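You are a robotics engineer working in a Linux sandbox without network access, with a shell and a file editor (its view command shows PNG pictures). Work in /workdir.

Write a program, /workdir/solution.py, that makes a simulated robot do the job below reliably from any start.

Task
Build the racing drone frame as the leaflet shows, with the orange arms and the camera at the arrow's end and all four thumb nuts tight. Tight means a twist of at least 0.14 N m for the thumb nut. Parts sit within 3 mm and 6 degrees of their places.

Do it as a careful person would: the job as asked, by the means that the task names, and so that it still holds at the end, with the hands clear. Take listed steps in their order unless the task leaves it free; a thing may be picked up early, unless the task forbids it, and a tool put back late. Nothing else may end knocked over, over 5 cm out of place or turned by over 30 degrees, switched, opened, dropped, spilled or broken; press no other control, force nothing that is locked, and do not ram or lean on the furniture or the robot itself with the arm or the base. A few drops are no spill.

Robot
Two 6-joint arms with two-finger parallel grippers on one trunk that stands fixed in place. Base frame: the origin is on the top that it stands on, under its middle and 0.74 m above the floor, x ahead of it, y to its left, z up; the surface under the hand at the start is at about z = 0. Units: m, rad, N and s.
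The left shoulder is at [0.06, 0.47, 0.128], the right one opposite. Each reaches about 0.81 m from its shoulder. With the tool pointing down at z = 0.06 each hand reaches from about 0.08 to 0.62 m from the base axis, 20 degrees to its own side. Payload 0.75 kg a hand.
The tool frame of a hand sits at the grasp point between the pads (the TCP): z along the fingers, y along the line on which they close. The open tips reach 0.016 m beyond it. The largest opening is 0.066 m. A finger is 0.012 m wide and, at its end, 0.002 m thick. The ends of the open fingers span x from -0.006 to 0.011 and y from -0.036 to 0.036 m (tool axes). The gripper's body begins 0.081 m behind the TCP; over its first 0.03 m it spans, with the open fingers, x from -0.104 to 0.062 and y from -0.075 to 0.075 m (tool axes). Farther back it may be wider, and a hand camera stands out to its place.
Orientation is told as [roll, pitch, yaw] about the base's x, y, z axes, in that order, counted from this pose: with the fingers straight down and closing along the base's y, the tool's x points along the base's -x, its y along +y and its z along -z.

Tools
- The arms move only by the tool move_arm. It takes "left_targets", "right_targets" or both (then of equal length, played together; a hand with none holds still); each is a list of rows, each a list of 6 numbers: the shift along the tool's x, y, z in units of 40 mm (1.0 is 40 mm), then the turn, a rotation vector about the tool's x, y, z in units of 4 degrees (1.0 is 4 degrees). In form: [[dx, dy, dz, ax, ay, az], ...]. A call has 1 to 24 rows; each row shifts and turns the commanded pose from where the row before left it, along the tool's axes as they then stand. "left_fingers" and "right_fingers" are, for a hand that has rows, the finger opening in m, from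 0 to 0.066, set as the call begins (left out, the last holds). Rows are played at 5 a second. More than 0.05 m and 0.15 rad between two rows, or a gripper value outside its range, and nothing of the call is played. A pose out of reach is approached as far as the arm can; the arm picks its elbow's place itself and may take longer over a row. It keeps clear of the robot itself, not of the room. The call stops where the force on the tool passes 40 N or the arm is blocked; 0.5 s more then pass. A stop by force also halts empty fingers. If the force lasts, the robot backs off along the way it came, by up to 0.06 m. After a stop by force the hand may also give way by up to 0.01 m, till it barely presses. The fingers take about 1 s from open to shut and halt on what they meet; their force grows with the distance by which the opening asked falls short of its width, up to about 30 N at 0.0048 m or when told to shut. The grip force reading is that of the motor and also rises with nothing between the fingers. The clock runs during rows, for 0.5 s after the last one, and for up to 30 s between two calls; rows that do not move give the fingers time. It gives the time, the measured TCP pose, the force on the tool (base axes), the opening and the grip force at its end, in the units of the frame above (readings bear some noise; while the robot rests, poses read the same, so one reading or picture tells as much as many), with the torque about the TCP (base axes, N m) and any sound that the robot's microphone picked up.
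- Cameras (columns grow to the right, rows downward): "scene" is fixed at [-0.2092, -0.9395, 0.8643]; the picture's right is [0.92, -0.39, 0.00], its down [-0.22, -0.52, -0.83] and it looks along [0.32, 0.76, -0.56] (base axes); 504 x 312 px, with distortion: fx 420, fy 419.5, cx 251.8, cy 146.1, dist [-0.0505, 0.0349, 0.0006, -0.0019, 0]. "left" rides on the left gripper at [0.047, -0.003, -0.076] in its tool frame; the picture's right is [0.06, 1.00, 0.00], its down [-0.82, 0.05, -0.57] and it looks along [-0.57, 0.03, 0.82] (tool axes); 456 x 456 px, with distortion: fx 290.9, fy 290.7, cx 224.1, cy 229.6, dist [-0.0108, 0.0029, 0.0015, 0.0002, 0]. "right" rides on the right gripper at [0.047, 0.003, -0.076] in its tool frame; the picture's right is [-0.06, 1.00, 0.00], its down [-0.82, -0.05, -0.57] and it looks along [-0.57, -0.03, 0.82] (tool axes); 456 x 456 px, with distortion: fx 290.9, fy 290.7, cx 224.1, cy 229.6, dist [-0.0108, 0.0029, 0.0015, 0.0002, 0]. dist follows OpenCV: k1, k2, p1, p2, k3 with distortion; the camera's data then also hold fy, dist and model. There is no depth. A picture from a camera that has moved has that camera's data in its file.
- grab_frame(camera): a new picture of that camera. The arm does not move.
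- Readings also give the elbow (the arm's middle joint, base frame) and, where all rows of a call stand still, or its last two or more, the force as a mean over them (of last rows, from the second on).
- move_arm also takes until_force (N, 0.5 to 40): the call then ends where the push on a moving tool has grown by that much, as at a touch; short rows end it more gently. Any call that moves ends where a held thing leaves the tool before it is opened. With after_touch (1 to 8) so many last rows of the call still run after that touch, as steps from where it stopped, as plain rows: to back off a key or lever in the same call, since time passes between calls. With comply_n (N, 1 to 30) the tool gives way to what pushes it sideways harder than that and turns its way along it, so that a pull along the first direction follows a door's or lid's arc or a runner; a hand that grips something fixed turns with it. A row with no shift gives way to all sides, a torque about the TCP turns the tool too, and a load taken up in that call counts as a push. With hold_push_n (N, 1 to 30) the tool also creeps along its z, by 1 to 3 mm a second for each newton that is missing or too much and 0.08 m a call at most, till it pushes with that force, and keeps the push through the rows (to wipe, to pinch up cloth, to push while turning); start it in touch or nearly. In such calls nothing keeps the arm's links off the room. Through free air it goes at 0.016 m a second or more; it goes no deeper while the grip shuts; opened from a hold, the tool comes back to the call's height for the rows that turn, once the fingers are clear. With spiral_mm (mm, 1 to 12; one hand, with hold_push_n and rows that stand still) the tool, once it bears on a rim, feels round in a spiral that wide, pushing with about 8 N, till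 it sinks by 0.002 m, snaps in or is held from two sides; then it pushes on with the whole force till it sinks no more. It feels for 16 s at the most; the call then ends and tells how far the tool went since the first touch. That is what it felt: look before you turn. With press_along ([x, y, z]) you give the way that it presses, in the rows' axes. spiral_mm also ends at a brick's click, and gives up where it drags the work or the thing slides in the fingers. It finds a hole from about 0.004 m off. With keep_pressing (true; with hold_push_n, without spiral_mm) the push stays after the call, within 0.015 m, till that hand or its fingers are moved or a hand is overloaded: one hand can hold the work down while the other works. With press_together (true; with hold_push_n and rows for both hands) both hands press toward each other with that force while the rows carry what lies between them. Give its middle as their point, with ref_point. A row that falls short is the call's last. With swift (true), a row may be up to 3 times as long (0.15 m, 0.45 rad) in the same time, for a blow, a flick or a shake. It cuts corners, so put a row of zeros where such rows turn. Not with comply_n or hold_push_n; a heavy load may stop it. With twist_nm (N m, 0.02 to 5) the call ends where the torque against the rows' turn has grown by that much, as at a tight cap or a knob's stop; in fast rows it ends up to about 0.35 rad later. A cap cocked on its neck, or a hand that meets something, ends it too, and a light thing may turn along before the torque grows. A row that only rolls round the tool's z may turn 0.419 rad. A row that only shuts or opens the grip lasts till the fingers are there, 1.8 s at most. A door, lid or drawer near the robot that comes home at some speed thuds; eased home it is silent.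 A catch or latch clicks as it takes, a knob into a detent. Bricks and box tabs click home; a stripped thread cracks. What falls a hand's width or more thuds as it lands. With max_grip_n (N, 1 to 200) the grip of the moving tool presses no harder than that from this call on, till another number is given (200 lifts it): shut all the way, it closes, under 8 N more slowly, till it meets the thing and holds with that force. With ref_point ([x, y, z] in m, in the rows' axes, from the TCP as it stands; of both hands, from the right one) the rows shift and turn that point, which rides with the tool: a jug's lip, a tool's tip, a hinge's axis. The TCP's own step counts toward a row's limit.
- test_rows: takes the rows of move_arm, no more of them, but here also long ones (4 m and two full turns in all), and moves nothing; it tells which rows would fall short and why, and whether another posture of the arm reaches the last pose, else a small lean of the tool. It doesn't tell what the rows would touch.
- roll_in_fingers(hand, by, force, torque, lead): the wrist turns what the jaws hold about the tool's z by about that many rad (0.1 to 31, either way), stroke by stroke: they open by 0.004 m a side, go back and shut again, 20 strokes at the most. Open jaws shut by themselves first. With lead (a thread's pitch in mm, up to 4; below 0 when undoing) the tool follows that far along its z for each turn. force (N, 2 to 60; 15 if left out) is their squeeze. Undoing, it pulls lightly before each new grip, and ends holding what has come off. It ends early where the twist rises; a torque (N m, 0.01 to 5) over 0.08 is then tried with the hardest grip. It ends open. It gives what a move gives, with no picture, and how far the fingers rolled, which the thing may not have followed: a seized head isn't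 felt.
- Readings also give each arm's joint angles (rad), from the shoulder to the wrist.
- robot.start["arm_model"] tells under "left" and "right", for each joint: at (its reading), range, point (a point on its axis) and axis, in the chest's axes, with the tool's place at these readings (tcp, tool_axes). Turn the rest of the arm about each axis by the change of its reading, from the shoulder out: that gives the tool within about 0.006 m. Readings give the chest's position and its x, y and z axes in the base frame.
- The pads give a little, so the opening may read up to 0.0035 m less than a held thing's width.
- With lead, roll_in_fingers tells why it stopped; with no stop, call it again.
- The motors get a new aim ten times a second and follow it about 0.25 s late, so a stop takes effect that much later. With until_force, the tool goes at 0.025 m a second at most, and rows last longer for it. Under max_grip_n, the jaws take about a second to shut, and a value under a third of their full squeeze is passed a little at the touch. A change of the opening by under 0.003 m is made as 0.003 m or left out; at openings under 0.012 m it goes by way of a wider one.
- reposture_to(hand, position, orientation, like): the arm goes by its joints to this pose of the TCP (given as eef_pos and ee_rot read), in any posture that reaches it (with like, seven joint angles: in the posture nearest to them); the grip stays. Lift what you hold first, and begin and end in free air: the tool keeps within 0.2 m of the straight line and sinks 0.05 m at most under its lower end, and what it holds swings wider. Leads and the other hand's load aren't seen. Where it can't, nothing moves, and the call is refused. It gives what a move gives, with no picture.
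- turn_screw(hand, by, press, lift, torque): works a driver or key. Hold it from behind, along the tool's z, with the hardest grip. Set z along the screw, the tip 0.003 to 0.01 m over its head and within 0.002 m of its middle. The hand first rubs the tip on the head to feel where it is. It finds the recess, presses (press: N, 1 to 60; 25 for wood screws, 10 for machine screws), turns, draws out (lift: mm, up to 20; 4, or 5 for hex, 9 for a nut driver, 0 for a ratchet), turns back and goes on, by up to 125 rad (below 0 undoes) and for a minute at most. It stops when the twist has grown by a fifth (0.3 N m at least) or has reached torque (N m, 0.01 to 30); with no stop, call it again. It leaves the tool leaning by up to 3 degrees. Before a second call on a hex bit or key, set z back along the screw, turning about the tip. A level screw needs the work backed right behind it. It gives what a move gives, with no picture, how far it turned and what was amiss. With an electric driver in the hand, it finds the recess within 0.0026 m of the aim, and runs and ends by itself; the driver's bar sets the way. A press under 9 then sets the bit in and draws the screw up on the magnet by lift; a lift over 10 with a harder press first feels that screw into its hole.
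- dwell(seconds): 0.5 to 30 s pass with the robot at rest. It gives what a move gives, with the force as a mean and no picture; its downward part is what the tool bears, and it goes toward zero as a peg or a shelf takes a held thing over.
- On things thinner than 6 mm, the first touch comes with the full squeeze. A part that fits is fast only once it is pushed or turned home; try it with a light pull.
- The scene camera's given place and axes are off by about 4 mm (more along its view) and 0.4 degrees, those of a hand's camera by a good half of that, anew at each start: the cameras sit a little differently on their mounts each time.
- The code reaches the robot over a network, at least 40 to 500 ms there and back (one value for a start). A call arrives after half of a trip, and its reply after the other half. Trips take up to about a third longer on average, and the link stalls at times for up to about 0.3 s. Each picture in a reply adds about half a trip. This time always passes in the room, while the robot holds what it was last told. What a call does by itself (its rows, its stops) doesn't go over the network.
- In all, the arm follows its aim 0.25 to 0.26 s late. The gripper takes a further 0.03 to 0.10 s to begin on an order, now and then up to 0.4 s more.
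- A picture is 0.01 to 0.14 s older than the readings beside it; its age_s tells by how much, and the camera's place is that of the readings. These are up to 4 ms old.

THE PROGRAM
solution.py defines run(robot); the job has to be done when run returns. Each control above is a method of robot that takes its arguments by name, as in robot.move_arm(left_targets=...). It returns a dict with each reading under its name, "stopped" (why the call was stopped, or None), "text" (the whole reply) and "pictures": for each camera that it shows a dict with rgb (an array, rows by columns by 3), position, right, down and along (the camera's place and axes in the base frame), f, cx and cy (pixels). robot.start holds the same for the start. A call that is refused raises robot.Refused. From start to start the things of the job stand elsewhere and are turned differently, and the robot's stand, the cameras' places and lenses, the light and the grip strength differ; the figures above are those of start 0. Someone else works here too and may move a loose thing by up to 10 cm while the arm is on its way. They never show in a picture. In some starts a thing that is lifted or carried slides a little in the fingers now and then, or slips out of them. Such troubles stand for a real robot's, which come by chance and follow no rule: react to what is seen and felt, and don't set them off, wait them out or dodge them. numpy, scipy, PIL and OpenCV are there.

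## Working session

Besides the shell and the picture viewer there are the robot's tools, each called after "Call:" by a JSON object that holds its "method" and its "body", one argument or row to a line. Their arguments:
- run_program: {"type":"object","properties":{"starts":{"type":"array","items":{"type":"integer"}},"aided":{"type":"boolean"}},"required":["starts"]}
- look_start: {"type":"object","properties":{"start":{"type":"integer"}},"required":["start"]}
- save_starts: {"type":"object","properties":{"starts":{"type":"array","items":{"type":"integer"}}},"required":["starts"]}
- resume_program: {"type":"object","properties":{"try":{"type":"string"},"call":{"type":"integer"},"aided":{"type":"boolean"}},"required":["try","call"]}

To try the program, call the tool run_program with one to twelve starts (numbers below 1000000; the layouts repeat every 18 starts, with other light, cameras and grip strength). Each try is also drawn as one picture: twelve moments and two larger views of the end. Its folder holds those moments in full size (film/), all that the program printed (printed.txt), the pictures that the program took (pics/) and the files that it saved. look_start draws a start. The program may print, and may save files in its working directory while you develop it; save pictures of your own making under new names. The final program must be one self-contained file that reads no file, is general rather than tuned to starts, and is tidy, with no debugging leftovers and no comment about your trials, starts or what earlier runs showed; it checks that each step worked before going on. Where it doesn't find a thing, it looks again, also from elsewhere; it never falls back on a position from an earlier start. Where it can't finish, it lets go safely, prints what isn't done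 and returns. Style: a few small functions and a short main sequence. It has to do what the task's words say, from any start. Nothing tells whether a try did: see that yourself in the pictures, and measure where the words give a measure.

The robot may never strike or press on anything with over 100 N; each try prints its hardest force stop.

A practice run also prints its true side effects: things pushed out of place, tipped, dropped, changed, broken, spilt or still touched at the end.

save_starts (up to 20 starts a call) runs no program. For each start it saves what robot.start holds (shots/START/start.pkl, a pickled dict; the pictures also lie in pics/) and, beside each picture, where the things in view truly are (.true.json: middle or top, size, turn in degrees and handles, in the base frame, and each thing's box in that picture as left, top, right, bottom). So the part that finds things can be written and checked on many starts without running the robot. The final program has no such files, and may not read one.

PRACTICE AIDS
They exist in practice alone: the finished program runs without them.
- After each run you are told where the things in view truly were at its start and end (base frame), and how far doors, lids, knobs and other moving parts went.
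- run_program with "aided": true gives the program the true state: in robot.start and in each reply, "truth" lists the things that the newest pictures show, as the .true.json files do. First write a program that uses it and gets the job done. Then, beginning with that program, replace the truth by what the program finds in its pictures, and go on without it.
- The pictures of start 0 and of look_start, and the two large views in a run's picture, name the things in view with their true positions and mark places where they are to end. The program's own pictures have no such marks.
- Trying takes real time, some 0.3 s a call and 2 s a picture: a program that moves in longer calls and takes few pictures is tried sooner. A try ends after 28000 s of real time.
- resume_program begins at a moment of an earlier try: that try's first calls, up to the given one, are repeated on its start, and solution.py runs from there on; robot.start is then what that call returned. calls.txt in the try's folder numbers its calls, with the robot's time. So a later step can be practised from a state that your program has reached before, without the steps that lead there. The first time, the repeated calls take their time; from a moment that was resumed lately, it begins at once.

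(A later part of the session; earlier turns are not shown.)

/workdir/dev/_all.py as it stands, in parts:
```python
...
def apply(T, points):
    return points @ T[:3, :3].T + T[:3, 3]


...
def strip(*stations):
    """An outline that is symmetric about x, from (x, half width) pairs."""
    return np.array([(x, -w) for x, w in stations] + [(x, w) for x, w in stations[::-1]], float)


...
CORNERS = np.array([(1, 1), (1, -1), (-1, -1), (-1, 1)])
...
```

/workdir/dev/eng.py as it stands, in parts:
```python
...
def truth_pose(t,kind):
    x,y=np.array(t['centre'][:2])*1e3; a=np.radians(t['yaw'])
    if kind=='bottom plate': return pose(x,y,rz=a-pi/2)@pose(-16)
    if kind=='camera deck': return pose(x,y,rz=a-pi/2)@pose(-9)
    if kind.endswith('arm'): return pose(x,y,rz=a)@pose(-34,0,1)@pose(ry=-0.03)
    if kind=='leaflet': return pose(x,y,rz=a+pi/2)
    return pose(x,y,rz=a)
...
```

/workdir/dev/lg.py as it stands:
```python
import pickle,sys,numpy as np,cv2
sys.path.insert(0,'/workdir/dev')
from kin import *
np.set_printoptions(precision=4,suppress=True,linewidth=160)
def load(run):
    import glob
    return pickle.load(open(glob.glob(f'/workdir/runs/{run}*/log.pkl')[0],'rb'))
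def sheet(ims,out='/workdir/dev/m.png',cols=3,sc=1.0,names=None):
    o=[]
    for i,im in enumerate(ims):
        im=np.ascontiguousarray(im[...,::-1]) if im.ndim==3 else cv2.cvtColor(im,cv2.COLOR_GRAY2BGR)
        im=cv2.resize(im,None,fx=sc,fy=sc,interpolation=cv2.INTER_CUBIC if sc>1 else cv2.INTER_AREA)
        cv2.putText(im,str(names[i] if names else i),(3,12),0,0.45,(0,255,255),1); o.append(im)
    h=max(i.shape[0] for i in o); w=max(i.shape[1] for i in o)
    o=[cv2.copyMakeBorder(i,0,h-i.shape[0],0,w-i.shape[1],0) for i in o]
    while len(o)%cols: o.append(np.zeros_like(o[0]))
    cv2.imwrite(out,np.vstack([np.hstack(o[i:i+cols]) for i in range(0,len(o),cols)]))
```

View /workdir/runs/020_start118/film.png

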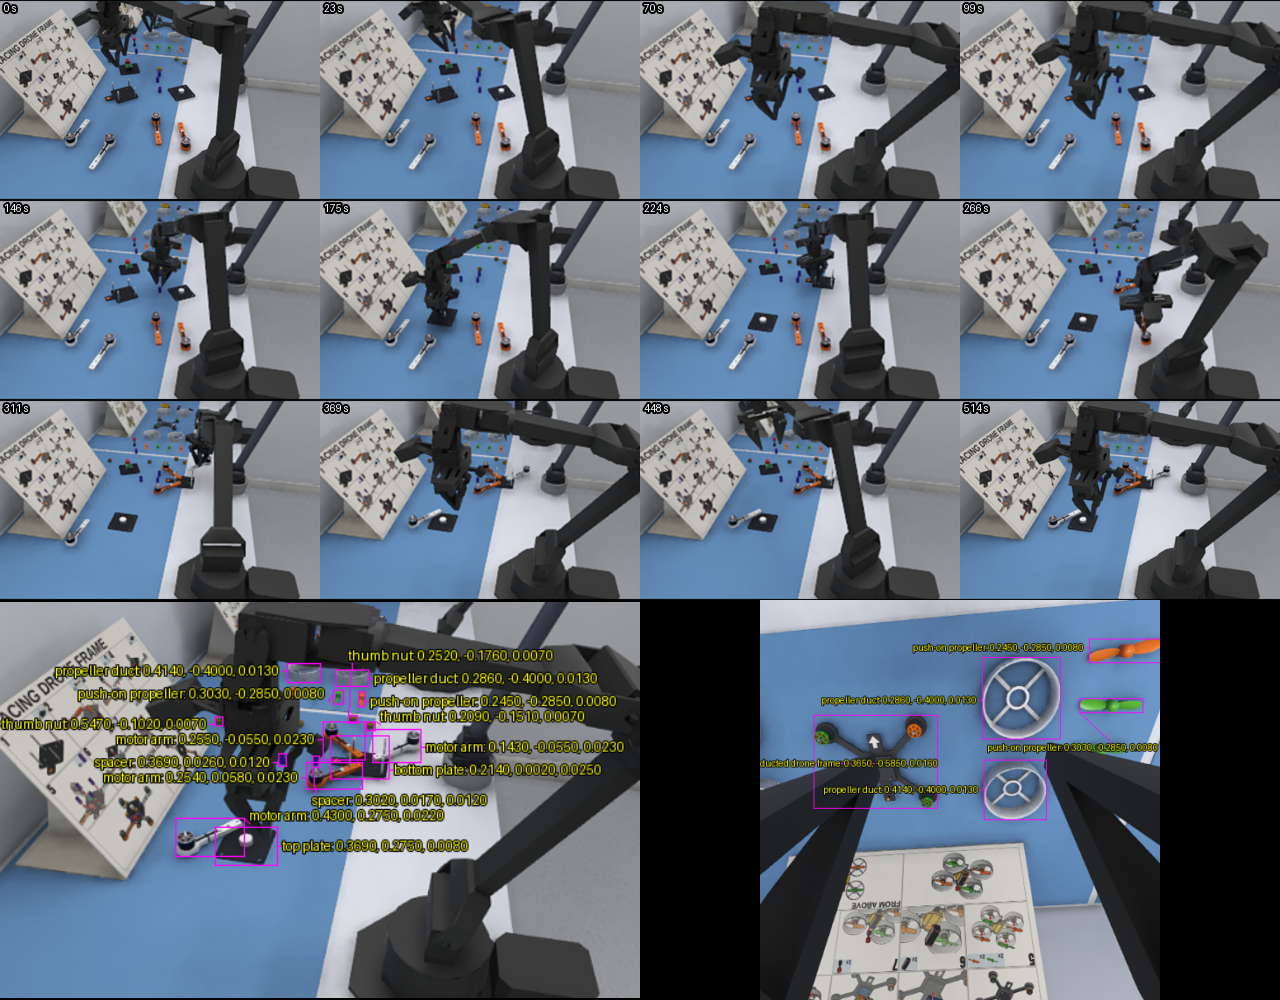

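```bash
cd /workdir/dev; export OMP_NUM_THREADS=1; grep -B3 "STOP" ../runs/019_start11[37]/events.txt | cut -c1-230; python - <<'E'
from lg import *
for run in ('019_start113','019_start117','020_start118'):
    st,L=load(run)
    for i,(n,k,r) in enumerate(L):
        if r.get('stopped') and 'left the tool' in r['stopped']:
            for j in range(i-3,i+1):
                n,k,r=L[j]
                if n=='move_arm': print(run,j+1,r['time'],len(k.get('left_targets',[])),r['left_eef_pos'],r['left_grip_width'],r['left_grasp_force'],r['left_force'])
            print(r['text'][-300:])
E
sed -n '781,950p' ../runs/020_start110/events.txt | cut -c1-120 | grep -v "grip_nut  \|settle"
```

```text
../runs/019_start113/events.txt- 156      SURPRISE white arm#3
../runs/019_start113/events.txt- 156      see l white arm#3 0.892 moved -6.8 0.2 -19.8|-2 37 -3
../runs/019_start113/events.txt- 156 > mount  plan(white arm#3 left at (320.3 295.9 3.4|-0.01 -0.01 -1.46) grasp (29.0 0.0 17.5|0.00 3.14 0.00) goal (188.9 -18.9 4.6|0.00 -0.01 -2.36))
../runs/019_start113/events.txt: 157 STOP stopped in row 1 (left hand): the held thing left the tool; the commanded pose is now the measured one
--
../runs/019_start117/events.txt- 168      SURPRISE white arm#3
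../runs/019_start117/events.txt- 168      see l white arm#3 0.562 moved -6.1 -0.3 -23.3|10 96 19
../runs/019_start117/events.txt- 168 > mount  plan(white arm#3 left at (480.5 277.2 0.9|-0.04 0.04 1.93) grasp (29.0 0.0 17.5|0.00 3.14 0.00) goal (249.9 -17.3 4.2|-0.00 -0.00 -0.79))
../runs/019_start117/events.txt: 169 STOP stopped in row 1 (left hand): the held thing left the tool; the commanded pose is now the measured one
--
../runs/019_start117/events.txt- 601      see l bottom plate#0 0.602 moved -0.3 1.5 -1.1|9 2 8
../runs/019_start117/events.txt- 601      SURPRISE spacer#9
../runs/019_start117/events.txt- 601      see l spacer#9 0.587 moved -4.9 0.1 10.3|-5 39 -8
../runs/019_start117/events.txt: 602 STOP stopped in row 1 (left hand): the force on the tool passed its limit at 47 N (the readings are from after the stop); the commanded pose is now the mea
019_start113 154 267.6 1 [0.3183, 0.2686, 0.0216] 0.0119 33.6 [-8.8, 5.7, 2.0]
019_start113 155 268.4 1 [0.3207, 0.2679, 0.0444] 0.0133 0.1 [0.2, -1.2, -7.9]
019_start113 157 270.0 12 [0.3213, 0.2682, 0.0517] 0.0 24.3 [-0.2, 0.0, 1.2]
lbow: [-0.0471, -0.47, 0.4149]
left joints allow a turn about the tool's z of: [2.094, -3.84]
chest position: [0.0001, 0.0001, 0.128]
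chest axes: [[1.0, 0.0, 0.0], [0.0, 1.0, 0.0], [0.0, 0.0, 1.0]]
stopped in row 1 (left hand): the held thing left the tool; the commanded pose is now the measured one
019_start117 166 302.8 1 [0.4669, 0.3146, 0.0195] 0.012 26.8 [0.0, 0.2, 0.3]
019_start117 167 303.7 1 [0.467, 0.3149, 0.043] 0.0132 0.1 [-1.3, -0.1, -6.4]
019_start117 169 305.8 24 [0.468, 0.3147, 0.0498] 0.0 21.0 [-5.2, 1.0, -1.9]
w: [-0.044, -0.4692, 0.416]
left joints allow a turn about the tool's z of: [5.236, -0.698]
chest position: [-0.0001, -0.0001, 0.128]
chest axes: [[1.0, 0.0, 0.0], [0.0, 1.0, 0.0], [0.0, 0.0, 1.0]]
stopped in row 1 (left hand): the held thing left the tool; the commanded pose is now the measured one
020_start118 205 338.6 1 [0.4915, 0.3469, 0.0231] 0.012 31.0 [-10.9, 3.5, -0.4]
020_start118 206 339.5 1 [0.4912, 0.347, 0.0446] 0.012 30.5 [-2.7, 0.4, -7.5]
020_start118 208 343.3 24 [0.4433, 0.2932, 0.0986] 0.0 21.9 [-1.2, 1.3, -0.5]
0.4648, 0.4169]
left joints allow a turn about the tool's z of: [4.014, -1.92]
chest position: [-0.0001, -0.0002, 0.1282]
chest axes: [[1.0, 0.0, 0.0], [0.0, 1.0, 0.0], [0.0, 0.0, 1.0]]
heard: thud
stopped in row 9 (left hand): the held thing left the tool; the commanded pose is now the measured one
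1066 > tighten  3
1066 > straighten  right white arm#3 (-32.0 32.0 4.0|0.00 0.00 2.36)
1066 > straddle  right white arm#3 [(0, array([[ -0.71,   0.71,   0.  , -88.  ],
       [  0.71,   0.71,  -0.  ,  88.  ],
       [ -0.  ,   0.  ,  -1.  ,  23.  ],
       [  0.  ,   0.  ,   0.  ,   1.  ]])) (0.3, array([[ -0.68,   0.71,  -0.21, -85.29],
       [  0.68,   0.71,   0.21,  85.29],
       [  0.3 ,   0.  ,  -0.96,  22.42],
       [  0.  ,   0.  ,   0.  ,   1.  ]])) (0.3, array([[ -0.68,   0.71,   0.21, -90.72],
       [  0.68,   0.71,  -0.21,  90.72],
       [ -0.3 ,   0.  ,  -0.96,  22.42],
       [  0.  ,   0.  ,   0.  ,   1.  ]]))] 0
1069      see r white arm#3 0.841 moved -3.2 0.7 3.6|6 6 -3
1069      SURPRISE bottom plate#0
1075      see r bottom plate#0 0.744 moved 1.9 -1.8 -0.6|-14 -8 -28
1075      SURPRISE white arm#3
1075      see r white arm#3 0.795 moved 2.2 -0.3 3.2|4 -7 4
1075      SURPRISE orange arm#1
1075      offset white arm#3 [-0.35  0.56  2.47  0.01  0.    0.06]
1075 > straddle  right white arm#3 [(0, array([[ -0.71,   0.71,   0.  , -88.  ],
       [  0.71,   0.71,  -0.  ,  88.  ],
       [ -0.  ,   0.  ,  -1.  ,  23.  ],
       [  0.  ,   0.  ,   0.  ,   1.  ]])) (0.3, array([[ -0.68,   0.71,  -0.21, -85.29],
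       [  0.68,   0.71,   0.21,  85.29],
       [  0.3 ,   0.  ,  -0.96,  22.42],
       [  0.  ,   0.  ,   0.  ,   1.  ]])) (0.3, array([[ -0.68,   0.71,   0.21, -90.72],
       [  0.68,   0.71,  -0.21,  90.72],
       [ -0.3 ,   0.  ,  -0.96,  22.42],
       [  0.  ,   0.  ,   0.  ,   1.  ]]))] 0
1077      see r white arm#3 0.838 moved -0.2 -0.0 1.2|0 -3 2
1083      see r bottom plate#0 0.665 moved 2.7 -2.5 -1.8|-8 -7 -36
1083      SURPRISE white arm#3
1083      see r white arm#3 0.783 moved 3.5 0.0 3.2|4 -5 1
1083      offset white arm#3 [ 0.45  0.55  3.77  0.01 -0.    0.06]
1083 > straddle  right white arm#3 [(0, array([[ -0.71,   0.71,   0.  , -88.  ],
       [  0.71,   0.71,  -0.  ,  88.  ],
       [ -0.  ,   0.  ,  -1.  ,  23.  ],
       [  0.  ,   0.  ,   0.  ,   1.  ]])) (0.3, array([[ -0.68,   0.71,  -0.21, -85.29],
       [  0.68,   0.71,   0.21,  85.29],
       [  0.3 ,   0.  ,  -0.96,  22.42],
       [  0.  ,   0.  ,   0.  ,   1.  ]])) (0.3, array([[ -0.68,   0.71,   0.21, -90.72],
       [  0.68,   0.71,  -0.21,  90.72],
       [ -0.3 ,   0.  ,  -0.96,  22.42],
       [  0.  ,   0.  ,   0.  ,   1.  ]]))] 0
1085      see r white arm#3 0.830 moved -0.2 -0.0 0.8|-1 -2 3
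1092      see r bottom plate#0 0.753 moved 2.7 -1.7 -1.0|-6 -8 -37
1092      see r white arm#3 0.798 moved 2.4 -0.3 2.1|7 -3 -9
1092      offset white arm#3 [ 0.95  0.49  4.37  0.01 -0.01  0.06]
1092 > straddle  left orange arm#1 [(0.0, array([[ -0.62,   0.71,  -0.34,  92.41],
       [  0.62,   0.71,   0.34, -92.41],
       [  0.48,   0.  ,  -0.88,  21.41],
       [  0.  ,   0.  ,   0.  ,   1.  ]])) (0.15000000000000002, array([[ -0.56,   0.71,  -0.43,  93.57],
       [  0.56,   0.71,   0.43, -93.57],
       [  0.61,   0.  ,  -0.8 ,  20.35],
       [  0.  ,   0.  ,   0.  ,   1.  ]])) (0.15000000000000002, array([[ -0.66,   0.71,  -0.24,  91.15],
       [  0.66,   0.71,   0.24, -91.15],
       [  0.34,   0.  ,  -0.94,  22.21],
       [  0.  ,   0.  ,   0.  ,   1.  ]]))] 33
1095      see l orange arm#1 0.912 moved 3.8 -1.2 3.9|-8 -25 -4
1101 > screw_down  right thumb nut#11
1108 < torque_in_steps  inf = 0.028
1115 < torque_in_steps  inf = 0.012
1118      see r thumb nut#11 0.825 moved -0.7 -0.5 2.8|-1 3 -16
1125 < spin_nut right thumb nut#11 = True
1128      see r thumb nut#11 0.839 moved -0.8 1.3 2.3|4 6 -80
1132 < spin_nut right thumb nut#11 = True
1135      see r thumb nut#11 0.851 moved -3.3 0.3 2.4|4 10 33
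1139 < spin_nut right thumb nut#11 = False
1142      see r thumb nut#11 0.852 moved -1.0 -1.3 1.2|-1 0 -34
1153 < torque_in_steps  0.230 = 0.223
1156      see r thumb nut#11 0.879 moved 0.3 -1.1 0.8|4 -1 -53
1168 < torque_in_steps  0.230 = 0.176
1171      see r thumb nut#11 0.891 moved -0.5 -0.2 0.5|1 -4 -47
1181 ! torque_in_steps the thumb nut slipped from the fingers
1181 ! screw_down the thumb nut slipped from the fingers
1181 ! tighten the thumb nut slipped from the fingers
1181 > free_hands 
1185 > tighten  3
1185 > straighten  right white arm#3 (-32.0 32.0 4.0|0.00 0.00 2.36)
1185 > straddle  right white arm#3 [(0, array([[ -0.71,   0.71,   0.  , -88.  ],
       [  0.71,   0.71,  -0.  ,  88.  ],
       [ -0.  ,   0.  ,  -1.  ,  23.  ],
       [  0.  ,   0.  ,   0.  ,   1.  ]])) (0.3, array([[ -0.68,   0.71,  -0.21, -85.29],
       [  0.68,   0.71,   0.21,  85.29],
       [  0.3 ,   0.  ,  -0.96,  22.42],
       [  0.  ,   0.  ,   0.  ,   1.  ]])) (0.3, array([[ -0.68,   0.71,   0.21, -90.72],
       [  0.68,   0.71,  -0.21,  90.72],
       [ -0.3 ,   0.  ,  -0.96,  22.42],
       [  0.  ,   0.  ,   0.  ,   1.  ]]))] 0
1188      SURPRISE white arm#3
1188      see r white arm#3 0.805 moved -7.6 1.9 2.8|16 -2 15
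1194      see r bottom plate#0 0.732 moved 2.3 -2.8 -0.6|-6 -5 -40
1194      see r white arm#3 0.762 moved 2.0 -0.4 1.8|4 -4 -12
1194      offset white arm#3 [ 0.16  0.93  4.57  0.02 -0.01  0.07]
1194 > straddle  right white arm#3 [(0, array([[ -0.71,   0.71,   0.  , -88.  ],
       [  0.71,   0.71,  -0.  ,  88.  ],
       [ -0.  ,   0.  ,  -1.  ,  23.  ],
       [  0.  ,   0.  ,   0.  ,   1.  ]])) (0.3, array([[ -0.68,   0.71,  -0.21, -85.29],
       [  0.68,   0.71,   0.21,  85.29],
       [  0.3 ,   0.  ,  -0.96,  22.42],
       [  0.  ,   0.  ,   0.  ,   1.  ]])) (0.3, array([[ -0.68,   0.71,   0.21, -90.72],
       [  0.68,   0.71,  -0.21,  90.72],
       [ -0.3 ,   0.  ,  -0.96,  22.42],
       [  0.  ,   0.  ,   0.  ,   1.  ]]))] 0
1196      see r white arm#3 0.816 moved 0.1 -0.2 0.3|2 -2 3
1202      see r bottom plate#0 0.702 moved 2.2 -1.7 -0.6|-6 -4 -30
1202      see r white arm#3 0.765 moved 1.6 -0.5 1.4|-2 -2 -14
1202      offset white arm#3 [ 0.54  0.84  4.97  0.02 -0.01  0.07]
1202 > straddle  right white arm#3 [(0, array([[ -0.71,   0.71,   0.  , -88.  ],
       [  0.71,   0.71,  -0.  ,  88.  ],
       [ -0.  ,   0.  ,  -1.  ,  23.  ],
       [  0.  ,   0.  ,   0.  ,   1.  ]])) (0.3, array([[ -0.68,   0.71,  -0.21, -85.29],
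       [  0.68,   0.71,   0.21,  85.29],
       [  0.3 ,   0.  ,  -0.96,  22.42],
       [  0.  ,   0.  ,   0.  ,   1.  ]])) (0.3, array([[ -0.68,   0.71,   0.21, -90.72],
       [  0.68,   0.71,  -0.21,  90.72],
       [ -0.3 ,   0.  ,  -0.96,  22.42],
       [  0.  ,   0.  ,   0.  ,   1.  ]]))] 0
1204      see r white arm#3 0.809 moved -0.2 -0.1 0.5|1 0 3
1211      see r bottom plate#0 0.673 moved 2.2 -1.8 -1.0|-4 -6 -44
1211      see r white arm#3 0.758 moved 1.7 -0.5 1.4|0 -3 -13
1211      offset white arm#3 [ 0.8   0.78  5.27  0.02 -0.01  0.07]
1211 > straddle  left orange arm#1 [(0.0, array([[ -0.62,   0.71,  -0.34,  92.41],
       [  0.62,   0.71,   0.34, -92.41],
       [  0.48,   0.  ,  -0.88,  21.41],
       [  0.  ,   0.  ,   0.  ,   1.  ]])) (0.15000000000000002, array([[ -0.56,   0.71,  -0.43,  93.57],
       [  0.56,   0.71,   0.43, -93.57],
       [  0.61,   0.  ,  -0.8 ,  20.35],
       [  0.  ,   0.  ,   0.  ,   1.  ]])) (0.15000000000000002, array([[ -0.66,   0.71,  -0.24,  91.15],
       [  0.66,   0.71,   0.24, -91.15],
       [  0.34,   0.  ,  -0.94,  22.21],
       [  0.  ,   0.  ,   0.  ,   1.  ]]))] 33
1214      see l orange arm#1 0.922 moved 5.9 -0.1 2.9|4 -17 1
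1220 > screw_down  right thumb nut#11
1227 < torque_in_steps  inf = -0.007
1234 < torque_in_steps  inf = 0.023
1237      see r thumb nut#11 0.746 moved -2.2 -1.6 1.5|-3 6 -45
1244 < spin_nut right thumb nut#11 = False
1247      see r thumb nut#11 0.278 moved 0.0 0.0 0.0|0 -0 0
1247      SURPRISE bottom plate#0
1247 ! grip_nut the thumb nut is not where it should be
1247 ! screw_down the thumb nut is not where it should be
1247 ! tighten the thumb nut is not where it should be
1247 > free_hands 
```

```bash
cd /workdir/dev; export OMP_NUM_THREADS=1; cat > play.py <<'E'
from eng import *
def dev(T):
    P=[t for t in T if t['name']=='bottom plate']
    if not P: return None
    F=truth_pose(P[0],'bottom plate'); out=['   .    ']*4; nuts=['  .  ']*4
    def corner(c): return int(np.argmax(CORNERS@c[:2]))
    for t in T:
        c=apply(inv(F),np.array(t['centre'])*1e3)
        if t['name']=='motor arm':
            a=(t['yaw']-P[0]['yaw']+90)%360; k=np.round((a-45)/90)*90+45
            e=c[:2]-80.15*np.array([np.cos(np.radians(k)),np.sin(np.radians(k))])
            if norm(e)<15: out[corner(c)]='%+2.0f°%4.1f '%(a-k,norm(e))
        if t['name']=='thumb nut' and t['centre'][2]>.03: nuts[corner(c)]='%2.0f/%3.0f'%(t['foot_top_z'][0]*1e3,(t['yaw']-P[0]['yaw'])%360)
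    return 'plate %4.0f %4.0f %4.0f | '%(*F[:2,3],P[0]['yaw'])+' '.join(out)+' | '+' '.join(nuts)
if __name__=='__main__':
  for a in sys.argv[1:]:
    run,*lo=a.split(':'); st,L=load(run); last=None
    EV=[l for l in open(glob.glob(f'/workdir/runs/{run}*/events.txt')[0]) if l[:4].strip().isdigit()]
    marks={}
    for l in EV:
        w=l.split()
        if w[1]=='>' and w[2] in('tighten','straddle','screw_down','run_down','fit_part'): marks.setdefault(int(w[0]),[]).append(' '.join(w[2:4]))
    tag=[]
    for i,(n,k,r) in enumerate(L):
        tag+=marks.get(i,[])
        if n=='grab_frame' and i>=int((lo or [0])[0]):
            s=dev(r['truth'])
            if s and (s!=last or tag) and '°' in s: print('%4d'%(i+1),s,*tag[-3:]); tag=[]; last=s
E
python play.py 020_start110:385 020_start116:525
```

```text
 387 plate  232   -0  -88 | +0° 0.3  +0° 0.4  +0° 1.3  -1° 1.1  |   .     .     .     .   fit_part spacer fit_part spacer fit_part top
 389 plate  232   -0  -88 | +0° 0.3  +0° 0.4  +0° 1.3  -1° 1.1  |   .     .     .     .   fit_part thumb
 399 plate  232   -0  -88 | +0° 0.3  +0° 0.4  +0° 1.3  -1° 1.1  | 26/ 13   .     .     .  
 401 plate  232   -0  -88 | +0° 0.3  +0° 0.4  +0° 1.3  -1° 1.1  | 82/ 65   .     .     .  
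 403 plate  232   -0  -88 | +0° 0.3  +0° 0.4  +0° 1.3  -1° 1.1  | 59/ 67   .     .     .  
 406 plate  232   -0  -88 | +0° 0.3  +0° 0.4  +0° 1.3  -1° 1.1  | 50/ 67   .     .     .  
 411 plate  231   -1  -88 | +0° 1.3  +0° 0.7  +0° 0.4  -1° 1.1  | 47/ 66   .     .     .  
 413 plate  228   -8  -90 | -2° 2.9  -3° 1.5  +3° 2.8  -2° 2.4  | 61/ 54   .     .     .  
 416 plate  227   -9  -91 | +2° 2.7  +0° 0.8  +4° 3.1  +0° 1.0  | 52/ 72   .     .     .  
 421 plate  228  -10  -89 | -1° 0.5  -1° 1.2  +2° 1.7  -1° 1.7  | 47/ 53   .     .     .  
 423 plate  226  -14  -90 | -1° 0.7  -1° 1.5  +4° 3.5  +3° 2.1  | 53/ 40   .     .     .  
 426 plate  225  -13  -90 | -2° 1.5  -1° 1.5  +3° 3.0  +2° 0.7  | 55/ 38   .     .     .  
 430 plate  223  -11  -91 | -1° 1.3  -1° 1.7  +2° 4.0  +3° 2.0  | 53/ 40   .     .     .  
 433 plate  221  -11  -90 | -3° 1.7  -2° 1.7  +1° 1.0  +2° 0.7  | 47/ 40   .     .     .  
 437 plate  221  -11  -90 | -3° 1.7  -2° 1.7  +1° 1.0  +2° 0.7  | 47/ 40   .     .     .   run_down
 445 plate  221  -12  -91 | -3° 2.4  -1° 0.8  +3° 2.7  +3° 2.0  | 46/ 97   .     .     .  
 451 plate  220  -15  -92 | -3° 2.6  +0° 0.7  +3° 3.2  +3° 2.2  | 46/148   .     .     .  
 458 plate  219  -15  -92 | -3° 2.3  +0° 1.7  +3° 2.5  +3° 2.6  | 45/202   .     .     .  
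 466 plate  220  -15  -94 | -2° 1.8  +1° 0.5  +4° 3.8  +3° 2.6  | 44/251   .     .     .  
 475 plate  220  -17  -96 | -1° 1.8  +3° 2.2  +4° 2.5  +3° 2.6  | 44/304   .     .     .   fit_part thumb
 482 plate  220  -17  -96 | -1° 1.8  +3° 2.2  +4° 2.5  +3° 2.6  | 44/304   .     .   24/ 13
 484 plate  220  -17  -96 | -1° 1.8  +3° 2.2  +4° 2.5  +3° 2.6  | 44/304 84/ 38   .     .  
 486 plate  220  -17  -96 | -1° 1.8  +3° 2.2  +4° 2.5  +3° 2.6  | 44/304 58/ 37   .     .  
 489 plate  220  -17  -96 | -1° 1.8  +3° 2.2  +4° 2.5  +3° 2.6  | 44/304 50/ 38   .     .  
 492 plate  220  -17  -96 | +0° 1.2  +3° 2.2  +4° 3.1  +3° 2.6  | 44/304 47/ 30   .     .  
 499 plate  220  -17  -96 | +0° 1.2  +3° 2.2  +4° 3.1  +3° 2.6  | 44/304 47/ 30   .     .   run_down
 506 plate  220  -17  -96 | +0° 1.2  +3° 2.2  +4° 3.9  +3° 2.6  | 44/305 46/ 79   .     .  
 514 plate  219  -18  -95 | -2° 2.0  +1° 1.1  +4° 3.8  +3° 1.9  | 44/304 46/132   .     .  
 521 plate  217  -18  -95 | -1° 2.0  +0° 0.6  +3° 3.0  +3° 2.4  | 44/304 45/181   .     .  
 527 plate  216  -17  -94 | -2° 1.8  -1° 1.7  +2° 1.5  +2° 1.6  | 44/304 44/231   .     .  
 534 plate  216  -18  -95 | -1° 1.0  +0° 1.1  +3° 3.0  +4° 3.8  | 44/305 44/286   .     .   fit_part thumb
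 545 plate  216  -18  -95 | -1° 1.0  +0° 1.1  +3° 3.0  +4° 3.8  | 44/305 44/286 80/327   .  
 547 plate  216  -18  -95 | -1° 1.0  +0° 1.1  +3° 3.0  +4° 3.8  | 44/305 44/286 65/327   .  
 550 plate  216  -18  -95 | -1° 1.0  +0° 1.1  +3° 3.0  +4° 3.8  | 44/305 44/286 50/326   .  
 554 plate  216  -17  -94 | -2° 0.8  -1° 1.7  +2° 1.5  +3° 1.6  | 44/304 44/286 47/324   .  
 557 plate  216  -17  -94 | -2° 0.9  -1° 1.7  +2° 1.5  +3° 1.6  | 44/304 44/286 47/324   .  
 562 plate  216  -17  -94 | -2° 0.9  -1° 1.7  +2° 1.5  +3° 1.6  | 44/304 44/286 47/324   .   run_down
 571 plate  216  -16  -96 | +3° 1.9  +2° 1.7  +2° 2.2  +3° 1.2  | 44/304 44/285 47/ 19   .  
 579 plate  215  -16  -97 | +3° 3.5  +3° 2.7  +2° 2.1  +4° 3.5  | 44/305 44/286 46/ 70   .  
 585 plate  216  -14  -97 | +4° 3.5  +4° 3.6  +2° 2.1  +3° 2.1  | 44/305 44/286 45/123   .  
 592 plate  216  -15  -97 | +4° 2.1  +3° 2.7  +2° 2.1  +4° 2.8  | 44/304 44/286 44/173   .  
 602 plate  217  -15  -97 | +3° 2.1  +3° 3.4  +2° 2.6  +3° 2.2  | 44/304 44/286 44/224   .   fit_part thumb
 634 plate  217  -15  -97 | +3° 2.1  +3° 3.4  +2° 2.6  +3° 2.2  | 44/304 44/286 44/224 88/ 24
 636 plate  217  -15  -97 | +3° 2.1  +3° 3.4  +2° 2.6  +3° 2.2  | 44/304 44/286 44/224 61/ 23
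 639 plate  217  -15  -97 | +3° 2.1  +3° 3.4  +2° 2.6  +3° 2.2  | 44/304 44/286 44/224 52/ 23
 643 plate  217  -15  -97 | +4° 2.1  +3° 3.4  +2° 2.6  +3° 2.2  | 44/304 44/286 44/224 47/ 23
 646 plate  217  -15  -97 | +3° 2.1  +3° 3.4  +2° 2.6  +3° 2.2  | 44/304 44/286 44/224 47/ 24
 651 plate  217  -15  -97 | +3° 2.1  +3° 3.4  +2° 2.6  +3° 2.2  | 44/304 44/286 44/224 47/ 24 run_down
 658 plate  217  -15  -97 | +3° 2.8  +3° 2.3  +2° 1.2  +4° 4.2  | 44/304 44/286 44/224 46/ 74
 666 plate  217  -14  -98 | +3° 1.9  +4° 3.8  +2° 2.7  +4° 3.4  | 44/305 44/286 44/224 46/129
 674 plate  216  -15  -99 | +4° 3.1  +4° 2.9  +4° 2.9  +4° 3.1  | 44/305 44/286 44/225 45/180
 681 plate  216  -16  -99 | +4° 3.1  +4° 2.9  +3° 2.9  +3° 3.1  | 44/305 44/286 44/225 44/232
 689 plate  215  -15  -99 | +3° 1.7  +3° 2.9  +2° 1.7  +3° 1.7  | 44/304 44/286 44/224 44/282 tighten 0 straddle right
 695 plate  215  -15  -99 | +0° 0.6  +3° 2.9  +2° 1.7  +3° 1.7  | 44/304 44/286 44/224 44/282
 698 plate  215  -15  -99 | +0° 0.6  +3° 2.9  +2° 1.7  +3° 1.7  | 44/304 44/286 44/224 44/282 straddle left
 723 plate  215  -15  -99 | +0° 0.6  +3° 2.9  +0° 1.7  +3° 1.7  | 44/304 44/286 44/224 44/282 screw_down right
 730 plate  215  -15  -99 | +0° 0.6  +3° 2.9  +0° 1.7  +3° 1.7  | 43/359 44/286 44/224 44/282
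 737 plate  215  -16 -102 | +0° 1.1  +4° 2.8  +4° 3.3  +4° 3.1  | 42/ 53 44/286 44/224 44/283
 744 plate  216  -15  -99 | +0° 0.6  +4° 2.9  +1° 0.9  +3° 2.6  | 42/ 33 44/286 44/224 44/283
 759 plate  221  -12 -102 | +0° 0.6  +3° 2.8  +4° 2.5  +3° 3.1  | 42/ 28 44/286 44/224 44/283
 773 plate  224  -10 -100 | -1° 0.3  +3° 2.6  +3° 1.6  +3° 1.9  | 42/ 27 44/285 44/224 44/282
 787 plate  227   -8 -103 | +0° 0.6  +3° 3.2  +4° 3.3  +3° 1.8  | 42/ 25 44/286 44/224 44/282
 802 plate  227   -7 -104 | +0° 1.2  +4° 2.2  +4° 2.9  +4° 3.4  | 42/ 24 44/286 44/224 44/283
 815 plate  231   -8 -103 | +0° 0.4  +4° 3.2  +4° 3.3  +4° 3.2  | 42/ 23 44/286 44/224 44/283
 830 plate  231   -8 -103 | +0° 1.1  +3° 2.5  +4° 3.5  +3° 3.2  | 42/ 22 44/286 44/224 44/283
 842 plate  231   -7 -104 | +0° 0.2  +4° 3.7  +4° 4.2  +4° 3.4  | 42/ 21 44/286 44/225 44/283
 854 plate  231   -6 -104 | +0° 0.2  +4° 2.9  +4° 3.4  +4° 2.8  | 42/ 20 44/286 44/224 44/283
 866 plate  230   -5 -104 | +0° 0.2  +3° 2.2  +4° 2.7  +3° 2.0  | 42/ 19 44/286 44/224 44/282
 878 plate  230   -5 -104 | +0° 1.2  +3° 2.2  +4° 2.7  +3° 2.0  | 42/ 18 44/285 44/224 44/282
 893 plate  229   -4 -105 | +0° 1.2  +4° 3.3  +4° 4.2  +4° 3.6  | 42/ 18 44/286 44/225 44/283
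 897 plate  229   -4 -105 | +0° 1.2  +4° 3.3  +4° 4.2  +4° 3.6  | 42/ 18 44/286 44/225 44/283 tighten 2 straddle left
 903 plate  229   -4 -106 | +0° 0.4  +3° 3.1  +2° 1.6  +3° 2.3  | 42/ 17 44/286 44/224 44/282
 905 plate  229   -4 -106 | +0° 0.4  +3° 3.1  +2° 1.6  +3° 2.3  | 42/ 17 44/286 44/224 44/282 straddle left
 911 plate  229   -6 -107 | +0° 0.6  +4° 2.0  +1° 1.5  +3° 3.2  | 42/ 17 44/286 44/224 44/283
 916 plate  229   -6 -107 | +0° 0.6  +4° 2.0  +1° 1.5  +3° 3.2  | 42/ 17 44/286 44/224 44/283 straddle right
 940 plate  229   -5 -107 | -1° 0.6  +3° 2.7  +1° 1.1  +3° 1.8  | 42/ 17 44/285 44/224 44/282 screw_down left
 949 plate  230   -6 -108 | +0° 0.9  +3° 2.3  +1° 0.8  +3° 1.9  | 42/ 17 44/286 43/275 44/282
 957 plate  229   -5 -109 | +0° 1.0  +4° 2.7  +2° 1.1  +4° 3.5  | 42/ 17 44/286 42/328 44/283
 963 plate  230   -6 -108 | +0° 0.4  +3° 2.3  +1° 0.8  +3° 2.7  | 42/ 17 44/286 42/298 44/283
 980 plate  230   -6 -109 | +0° 0.4  +3° 2.7  +1° 1.6  +3° 2.8  | 42/ 17 44/286 42/280 44/283
 984 plate  230   -6 -109 | +0° 0.4  +3° 2.7  +1° 1.6  +3° 2.8  | 42/ 17 44/286 42/280 44/283 tighten 1 straddle left
 990 plate  230   -6 -111 | +0° 0.4  +4° 3.4  +1° 0.2  +4° 3.1  | 42/ 17 44/286 42/281 44/283
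 992 plate  230   -6 -111 | +0° 0.4  +4° 3.4  +1° 0.2  +4° 3.1  | 42/ 17 44/286 42/281 44/283 straddle left
 998 plate  231   -6 -113 | +0° 0.6  +4° 3.4  +2° 1.6  +4° 3.4  | 42/ 18 44/286 42/281 44/283
1000 plate  231   -6 -113 | +0° 0.6  +4° 3.4  +2° 1.6  +4° 3.4  | 42/ 18 44/286 42/281 44/283 straddle left
1006 plate  231   -7 -114 | -1° 1.2  +3° 1.6  +1° 1.0  +3° 2.9  | 42/ 17 44/285 42/280 44/282
1009 plate  231   -7 -114 | -1° 1.2  +3° 1.6  +1° 1.0  +3° 2.9  | 42/ 17 44/285 42/280 44/282 straddle right
1030 plate  230   -6 -116 | -1° 1.2  +3° 2.2  +1° 0.2  +3° 1.7  | 42/ 17 44/285 42/280 44/282 screw_down left
1040 plate  229   -5 -117 | +0° 0.0  +4° 4.0  +2° 1.6  +4° 3.9  | 42/ 18 43/344 42/281 44/283
1046 plate  228   -4 -117 | +0° 1.0  +4° 2.7  +2° 1.6  +4° 3.9  | 42/ 18 42/ 33 42/281 44/283
1052 plate  228   -3 -116 | -1° 0.6  +3° 2.9  +1° 0.2  +3° 1.7  | 42/ 17 42/  0 42/280 44/282
1066 plate  229   -5 -118 | +0° 0.5  +3° 2.0  +1° 1.1  +3° 3.3  | 42/ 17 42/356 42/281 44/283
1069 plate  229   -5 -118 | +0° 0.5  +3° 2.0  +1° 1.1  +3° 3.3  | 42/ 17 42/356 42/281 44/283 tighten 3 straddle right
1075 plate  229   -4 -120 | +0° 0.6  +4° 2.5  +1° 0.4  +4° 2.8  | 42/ 17 42/356 42/281 44/283
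1077 plate  229   -4 -120 | +0° 0.6  +4° 2.5  +1° 0.4  +4° 2.8  | 42/ 17 42/356 42/281 44/283 straddle right
1083 plate  229   -4 -122 | +0° 0.7  +4° 3.0  +2° 1.6  +4° 2.9  | 42/ 18 42/356 42/281 44/283
1085 plate  229   -4 -122 | +0° 0.7  +4° 3.0  +2° 1.6  +4° 2.9  | 42/ 18 42/356 42/281 44/283 straddle right
1092 plate  227   -4 -124 | +0° 0.5  +3° 2.6  +1° 0.4  +3° 2.5  | 42/ 17 42/356 42/280 44/282
1095 plate  227   -4 -124 | +0° 0.5  +3° 2.6  +1° 0.4  +3° 2.5  | 42/ 17 42/356 42/280 44/282 straddle left
1118 plate  228   -4 -126 | +0° 0.2  +3° 3.0  +1° 0.2  +3° 2.6  | 42/ 17 42/356 42/280 44/282 screw_down right
1128 plate  229   -4 -126 | +0° 1.0  +3° 3.0  +1° 0.2  +3° 1.6  | 42/ 17 42/356 42/280 43/337
1135 plate  228   -3 -127 | +0° 1.0  +3° 2.7  +1° 0.5  +3° 2.9  | 42/ 17 42/356 42/281 42/ 28
1142 plate  226   -3 -127 | +0° 1.0  +4° 2.7  +1° 1.5  +4° 2.9  | 42/ 17 42/356 42/281 42/354
1156 plate  225   -2 -129 | +0° 1.4  +4° 3.5  +2° 0.7  +4° 3.3  | 42/ 18 42/357 42/281 42/348
1171 plate  225   -1 -129 | +0° 0.6  +4° 3.5  +2° 0.7  +4° 3.3  | 42/ 18 42/357 42/281 42/347
1188 plate  227    7 -129 | +0° 0.6  +4° 3.1  +2° 1.7  +4° 3.7  | 42/ 18 42/357 42/281 42/346 tighten 3 straddle right
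1194 plate  227    8 -131 | +0° 0.1  +3° 2.5  +1° 1.4  +3° 2.7  | 42/ 17 42/356 42/281 42/345
1196 plate  227    8 -131 | +0° 0.1  +3° 2.5  +1° 1.4  +3° 2.7  | 42/ 17 42/356 42/281 42/345 straddle right
1202 plate  226    8 -134 | +0° 0.8  +4° 3.3  +2° 1.8  +4° 4.3  | 42/ 18 42/357 42/281 42/346
1204 plate  226    8 -134 | +0° 0.8  +4° 3.3  +2° 1.8  +4° 4.3  | 42/ 18 42/357 42/281 42/346 straddle right
1211 plate  225    8 -137 | +0° 1.2  +4° 2.7  +2° 1.5  +4° 4.0  | 42/ 18 42/357 42/281 42/346
1214 plate  225    8 -137 | +0° 1.2  +4° 2.7  +2° 1.5  +4° 4.0  | 42/ 18 42/357 42/281 42/346 straddle left
1237 plate  226    8 -139 | +0° 0.7  +3° 3.2  +1° 0.8  +3° 2.1  | 42/ 17 42/356 42/281 42/345 screw_down right
1247 plate  221   10 -143 | +0° 0.8  +4° 2.8  +2° 2.2  +4° 3.7  | 42/ 18 42/357 42/281 42/345
 527 plate  199    1   90 | -2° 0.7  -1° 0.7  +2° 0.7  +2° 1.7  |   .     .     .     .   fit_part top fit_part top fit_part top
 530 plate  199    1   90 | -2° 0.7  -1° 0.7  +2° 0.7  +2° 1.7  |   .     .     .     .   fit_part thumb
 540 plate  199    1   90 | -2° 0.7  -1° 0.7  +2° 0.7  +2° 1.7  |   .   26/174   .     .  
 543 plate  199    1   90 | -2° 0.7  -1° 0.7  +2° 0.7  +2° 1.7  | 77/333   .     .     .  
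 545 plate  199    1   90 | -2° 0.7  -1° 0.7  +2° 0.7  +2° 1.7  | 63/335   .     .     .  
 548 plate  199    0   90 | -2° 1.7  +0° 1.8  +2° 1.0  +1° 1.7  | 47/337   .     .     .  
 554 plate  199    1   90 | -2° 1.7  -1° 1.0  +2° 1.7  +2° 1.7  | 47/337   .     .     .  
 561 plate  199    1   90 | -2° 1.7  -1° 1.0  +2° 1.7  +2° 1.7  | 47/337   .     .     .   run_down
 569 plate  199    0   89 | -1° 1.0  +0° 0.5  +3° 2.7  +3° 2.3  | 46/ 25   .     .     .  
 578 plate  198   -2   87 | -1° 0.6  +1° 1.8  +4° 2.8  +4° 3.4  | 46/ 77   .     .     .  
 587 plate  198   -0   88 | -1° 1.3  +0° 1.3  +3° 2.5  +3° 2.6  | 45/131   .     .     .  
 596 plate  198   -1   87 | -1° 1.6  +1° 1.0  +4° 3.4  +4° 4.2  | 44/181   .     .     .  
 604 plate  198   -2   87 | -1° 1.5  +1° 1.8  +3° 2.0  +3° 2.0  | 44/235   .     .     .   fit_part thumb
 614 plate  198   -2   87 | -1° 1.5  +1° 1.8  +3° 2.0  +3° 2.0  | 44/235 25/211   .     .  
 616 plate  198   -2   87 | -1° 1.5  +1° 1.8  +3° 2.0  +3° 2.0  | 44/235 79/157   .     .  
 618 plate  198   -2   87 | -1° 1.5  +1° 1.8  +3° 2.0  +3° 2.0  | 44/235 58/157   .     .  
 621 plate  198   -2   87 | -1° 1.5  +1° 1.8  +3° 2.0  +3° 2.0  | 44/235 54/157   .     .  
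 625 plate  198   -2   87 | -1° 1.5  +1° 0.8  +3° 2.7  +3° 2.8  | 44/235 47/158   .     .  
 633 plate  198   -2   87 | -1° 1.5  +1° 0.8  +3° 2.7  +3° 2.8  | 44/235 47/158   .     .   run_down
 640 plate  199   -4   86 | +0° 1.7  +2° 2.4  +4° 2.1  +4° 2.9  | 44/235 46/209   .     .  
 647 plate  199   -5   86 | +1° 0.9  +1° 1.5  +2° 0.7  +3° 1.6  | 44/234 46/261   .     .  
 654 plate  198   -5   85 | +2° 0.5  +2° 1.1  +3° 3.0  +4° 2.4  | 44/235 45/314   .     .  
 660 plate  199   -6   85 | +2° 1.8  +1° 1.2  +2° 0.9  +2° 2.4  | 44/234 44/  4   .     .  
 668 plate  199   -6   84 | +3° 3.0  +2° 1.7  +3° 2.5  +3° 3.3  | 44/235 44/ 60   .     .   fit_part thumb
 676 plate  199   -6   84 | +3° 3.0  +2° 1.7  +3° 2.5  +3° 3.3  | 44/235 44/ 60 26/192   .  
 678 plate  199   -6   84 | +3° 3.0  +2° 1.7  +3° 2.5  +3° 3.3  | 44/235 44/ 60 77/205   .  
 680 plate  199   -6   84 | +3° 3.0  +2° 1.7  +3° 2.5  +3° 3.3  | 44/235 44/ 60 64/204   .  
 683 plate  199   -6   84 | +3° 3.0  +2° 1.7  +3° 2.5  +3° 3.3  | 44/235 44/ 60 50/203   .  
 688 plate  198   -6   84 | +3° 2.3  +2° 2.2  +3° 3.1  +4° 3.3  | 44/235 44/ 60 47/201   .  
 695 plate  198   -6   84 | +3° 2.3  +2° 2.2  +3° 3.1  +4° 3.3  | 44/235 44/ 60 47/201   .   run_down
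 703 plate  198   -6   84 | +3° 2.3  +2° 2.7  +3° 2.5  +4° 2.6  | 44/235 44/ 60 46/252   .  
 710 plate  197   -7   84 | +3° 2.3  +3° 3.0  +3° 2.5  +3° 1.2  | 44/234 44/ 59 46/303   .  
 719 plate  196   -7   83 | +4° 2.8  +4° 3.4  +3° 2.6  +4° 3.6  | 44/235 44/ 60 45/357   .  
 726 plate  195   -9   83 | +4° 3.5  +4° 2.7  +2° 2.1  +3° 2.8  | 44/235 44/ 60 44/ 47   .  
 733 plate  193  -10   84 | +3° 2.3  +4° 3.6  +1° 1.4  +2° 2.1  | 44/235 44/ 59 44/ 99   .   fit_part thumb
 743 plate  193  -10   84 | +3° 2.3  +4° 3.6  +1° 1.4  +2° 2.1  | 44/235 29/160 44/ 99   .  
 745 plate  193  -10   84 | +3° 2.3  +4° 3.6  +1° 1.4  +2° 2.1  | 44/235 44/ 59 44/ 99 71/290
 747 plate  193  -10   84 | +3° 2.3  +4° 3.6  +1° 1.4  +2° 2.1  | 44/235 44/ 59 44/ 99 51/292
 750 plate  193  -10   84 | +3° 2.3  +4° 3.6  +1° 1.2  +2° 2.1  | 44/235 44/ 59 44/ 99 49/291
 757 plate  194  -10   84 | +3° 3.0  +3° 1.7  -1° 1.8  +3° 1.9  | 44/234 44/ 59 44/ 99 47/279
 764 plate  194  -10   84 | +3° 3.0  +3° 1.7  -1° 1.8  +3° 1.9  | 44/234 44/ 59 44/ 99 47/279 run_down
 772 plate  193  -10   83 | +4° 3.5  +3° 2.7  +0° 1.1  +4° 2.8  | 44/235 44/ 60 44/ 99 46/329
 778 plate  192   -9   83 | +4° 3.5  +4° 3.4  +2° 1.2  +2° 2.2  | 44/235 44/ 60 44/ 99 46/ 21
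 784 plate  191   -9   83 | +4° 3.5  +4° 3.4  +1° 1.1  +2° 1.4  | 44/235 44/ 59 44/ 99 45/ 73
 792 plate  190   -9   83 | +3° 2.1  +3° 2.8  +1° 1.1  +1° 1.1  | 44/234 44/ 59 44/ 99 44/123
 804 plate  189  -11   82 | +4° 2.8  +4° 3.8  -2° 2.0  +2° 1.2  | 44/235 44/ 60 44/ 99 44/181 tighten 0 straddle left
 810 plate  189  -11   82 | +0° 0.6  +4° 3.8  -2° 2.0  +2° 1.2  | 44/235 44/ 60 44/ 99 44/181
 815 plate  189  -11   82 | +0° 0.6  +4° 3.8  -2° 2.0  +2° 1.2  | 44/235 44/ 60 44/ 99 44/181 straddle right
 837 plate  189  -11   82 | +0° 0.6  +4° 3.8  +0° 1.3  +2° 1.2  | 44/235 44/ 60 44/ 99 44/181 screw_down left
 844 plate  190  -10   81 | +1° 2.5  +4° 3.6  +1° 0.9     .     | 43/289 44/ 60 44/ 99 44/182
 850 plate  190  -10   79 | +1° 0.8  +3° 3.0  +3° 3.1  +3° 2.1  | 42/342 44/ 59 44/ 99 44/181
 856 plate  190  -10   79 | +1° 0.8  +4° 3.8  +4° 3.1  +4° 2.9  | 42/305 44/ 59 44/ 99 44/181
 872 plate  189  -10   79 | +0° 0.8  +3° 2.3  +3° 2.5     .     | 42/289 44/ 59 44/ 98 44/181
 877 plate  189  -10   79 | +0° 0.8  +3° 2.3  +3° 2.5  +3° 1.6  | 42/289 44/ 59 44/ 98 44/181 tighten 2 straddle right
 884 plate  189  -10   78 | +1° 1.9  +4° 3.5  +1° 1.1  +4° 3.1  | 42/290 44/ 60 44/ 99 44/182
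 887 plate  189  -10   78 | +1° 1.9  +4° 3.5  +1° 1.1  +4° 3.1  | 42/290 44/ 60 44/ 99 44/182 straddle left
 912 plate  190   -9   77 | +1° 2.4  +4° 2.5  +1° 1.2  +4° 4.6  | 42/290 44/ 60 44/ 99 44/182 screw_down right
 922 plate  188   -9   76 | +1° 1.5  +4° 2.9  +1° 0.6     .     | 42/290 44/ 60 43/153 44/181
 928 plate  186  -11   75 | +1° 2.1  +3° 2.7  +0° 0.1     .     | 42/290 44/ 59 42/205 44/181
 934 plate  185  -10   76 | +1° 1.5  +4° 2.9  +1° 0.5  +4° 3.4  | 42/290 44/ 59 42/194 44/181
 949 plate  185  -10   74 | +1° 1.0  +4° 3.0  +1° 0.7  +4° 3.1  | 42/290 44/ 59 42/173 44/181
 960 plate  185  -10   74 | +1° 1.0  +4° 3.0  +1° 0.7  +4° 3.1  | 42/290 44/ 59 42/168 44/181
 963 plate  185  -10   74 | +1° 1.0  +4° 3.0  +1° 0.7  +4° 3.1  | 42/290 44/ 59 42/168 44/181 tighten 1 straddle right
 971 plate  184  -10   72 | +1° 1.4  +3° 3.8  +1° 0.8  +4° 1.9  | 42/290 44/ 59 42/168 44/181
 973 plate  184  -10   72 | +1° 1.4  +3° 3.8  +1° 0.8  +4° 1.9  | 42/290 44/ 59 42/168 44/181 straddle right
 981 plate  184  -10   71 | +1° 1.1  +3° 2.7  +0° 0.2  +3° 2.8  | 42/290 44/ 59 42/168 44/181
 983 plate  184  -10   71 | +1° 1.1  +3° 2.7  +0° 0.2  +3° 2.8  | 42/290 44/ 59 42/168 44/181 straddle right
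 990 plate  183  -10   69 | +1° 1.4  +3° 2.8  +1° 0.9  +3° 2.4  | 42/290 44/ 59 42/168 44/181
 994 plate  183  -10   69 | +1° 1.4  +3° 2.8  +1° 0.9  +3° 2.4  | 42/290 44/ 59 42/168 44/181 straddle left
1017 plate  184  -10   68 | +1° 2.1  +4° 3.1  +1° 0.5  +4° 3.4  | 42/290 44/ 60 42/168 44/181 screw_down right
1024 plate  184  -11   68 | +0° 1.2  +3° 2.3  +0° 1.4  +3° 2.6  | 42/289 43/115 42/168 44/181
1031 plate  184  -12   67 | +1° 1.7  +4° 3.4  +1° 0.2  +4° 2.7  | 42/290 42/166 42/168 44/181
1038 plate  184  -13   68 | +1° 2.1  +4° 3.1  +1° 0.8  +4° 4.0  | 42/290 42/124 42/168 44/181
1051 plate  184  -11   67 | +0° 0.9  +3° 2.7  +0° 0.8  +3° 2.0  | 42/289 42/116 42/168 44/181
1055 plate  184  -11   67 | +0° 0.9  +3° 2.7  +0° 0.8  +3° 2.0  | 42/289 42/116 42/168 44/181 tighten 3 straddle left
1061 plate  184  -10   65 | +1° 1.2  +4° 3.5  +1° 0.9  +4° 2.9  | 42/290 42/117 42/168 44/181
1063 plate  184  -10   65 | +1° 1.2  +4° 3.5  +1° 0.9  +4° 2.9  | 42/290 42/117 42/168 44/181 straddle left
1070 plate  186  -10   64 | +0° 1.4  +3° 1.5  +0° 0.8  +3° 2.4  | 42/289 42/116 42/168 44/181
1072 plate  186  -10   64 | +0° 1.4  +3° 1.5  +0° 0.8  +3° 2.4  | 42/289 42/116 42/168 44/181 straddle left
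1079 plate  186  -10   62 | +1° 1.9  +4° 2.9  +1° 0.2  +4° 2.7  | 42/290 42/117 42/168 44/181
1082 plate  186  -10   62 | +1° 1.9  +4° 2.9  +1° 0.2  +4° 2.7  | 42/290 42/117 42/168 44/181 straddle right
1105 plate  186  -10   61 | +0° 1.1  +3° 2.3  +0° 1.0  +3° 2.6  | 42/289 42/116 42/168 44/181 screw_down left
1114 plate  187   -9   59 | +1° 1.1  +4° 2.4  +1° 1.0  +4° 3.5  | 42/290 42/117 42/169 43/235
1123 plate  187   -8   59 | +0° 1.1  +3° 2.4  +0° 0.5  +3° 2.8  | 42/289 42/116 42/168 42/285
1129 plate  187   -8   59 | +1° 1.1  +4° 3.4  +1° 1.0  +4° 2.8  | 42/290 42/117 42/169 42/253
1143 plate  189   -9   58 | +0° 0.7  +3° 2.6  +0° 0.6  +3° 2.1  | 42/290 42/116 42/168 42/243
```

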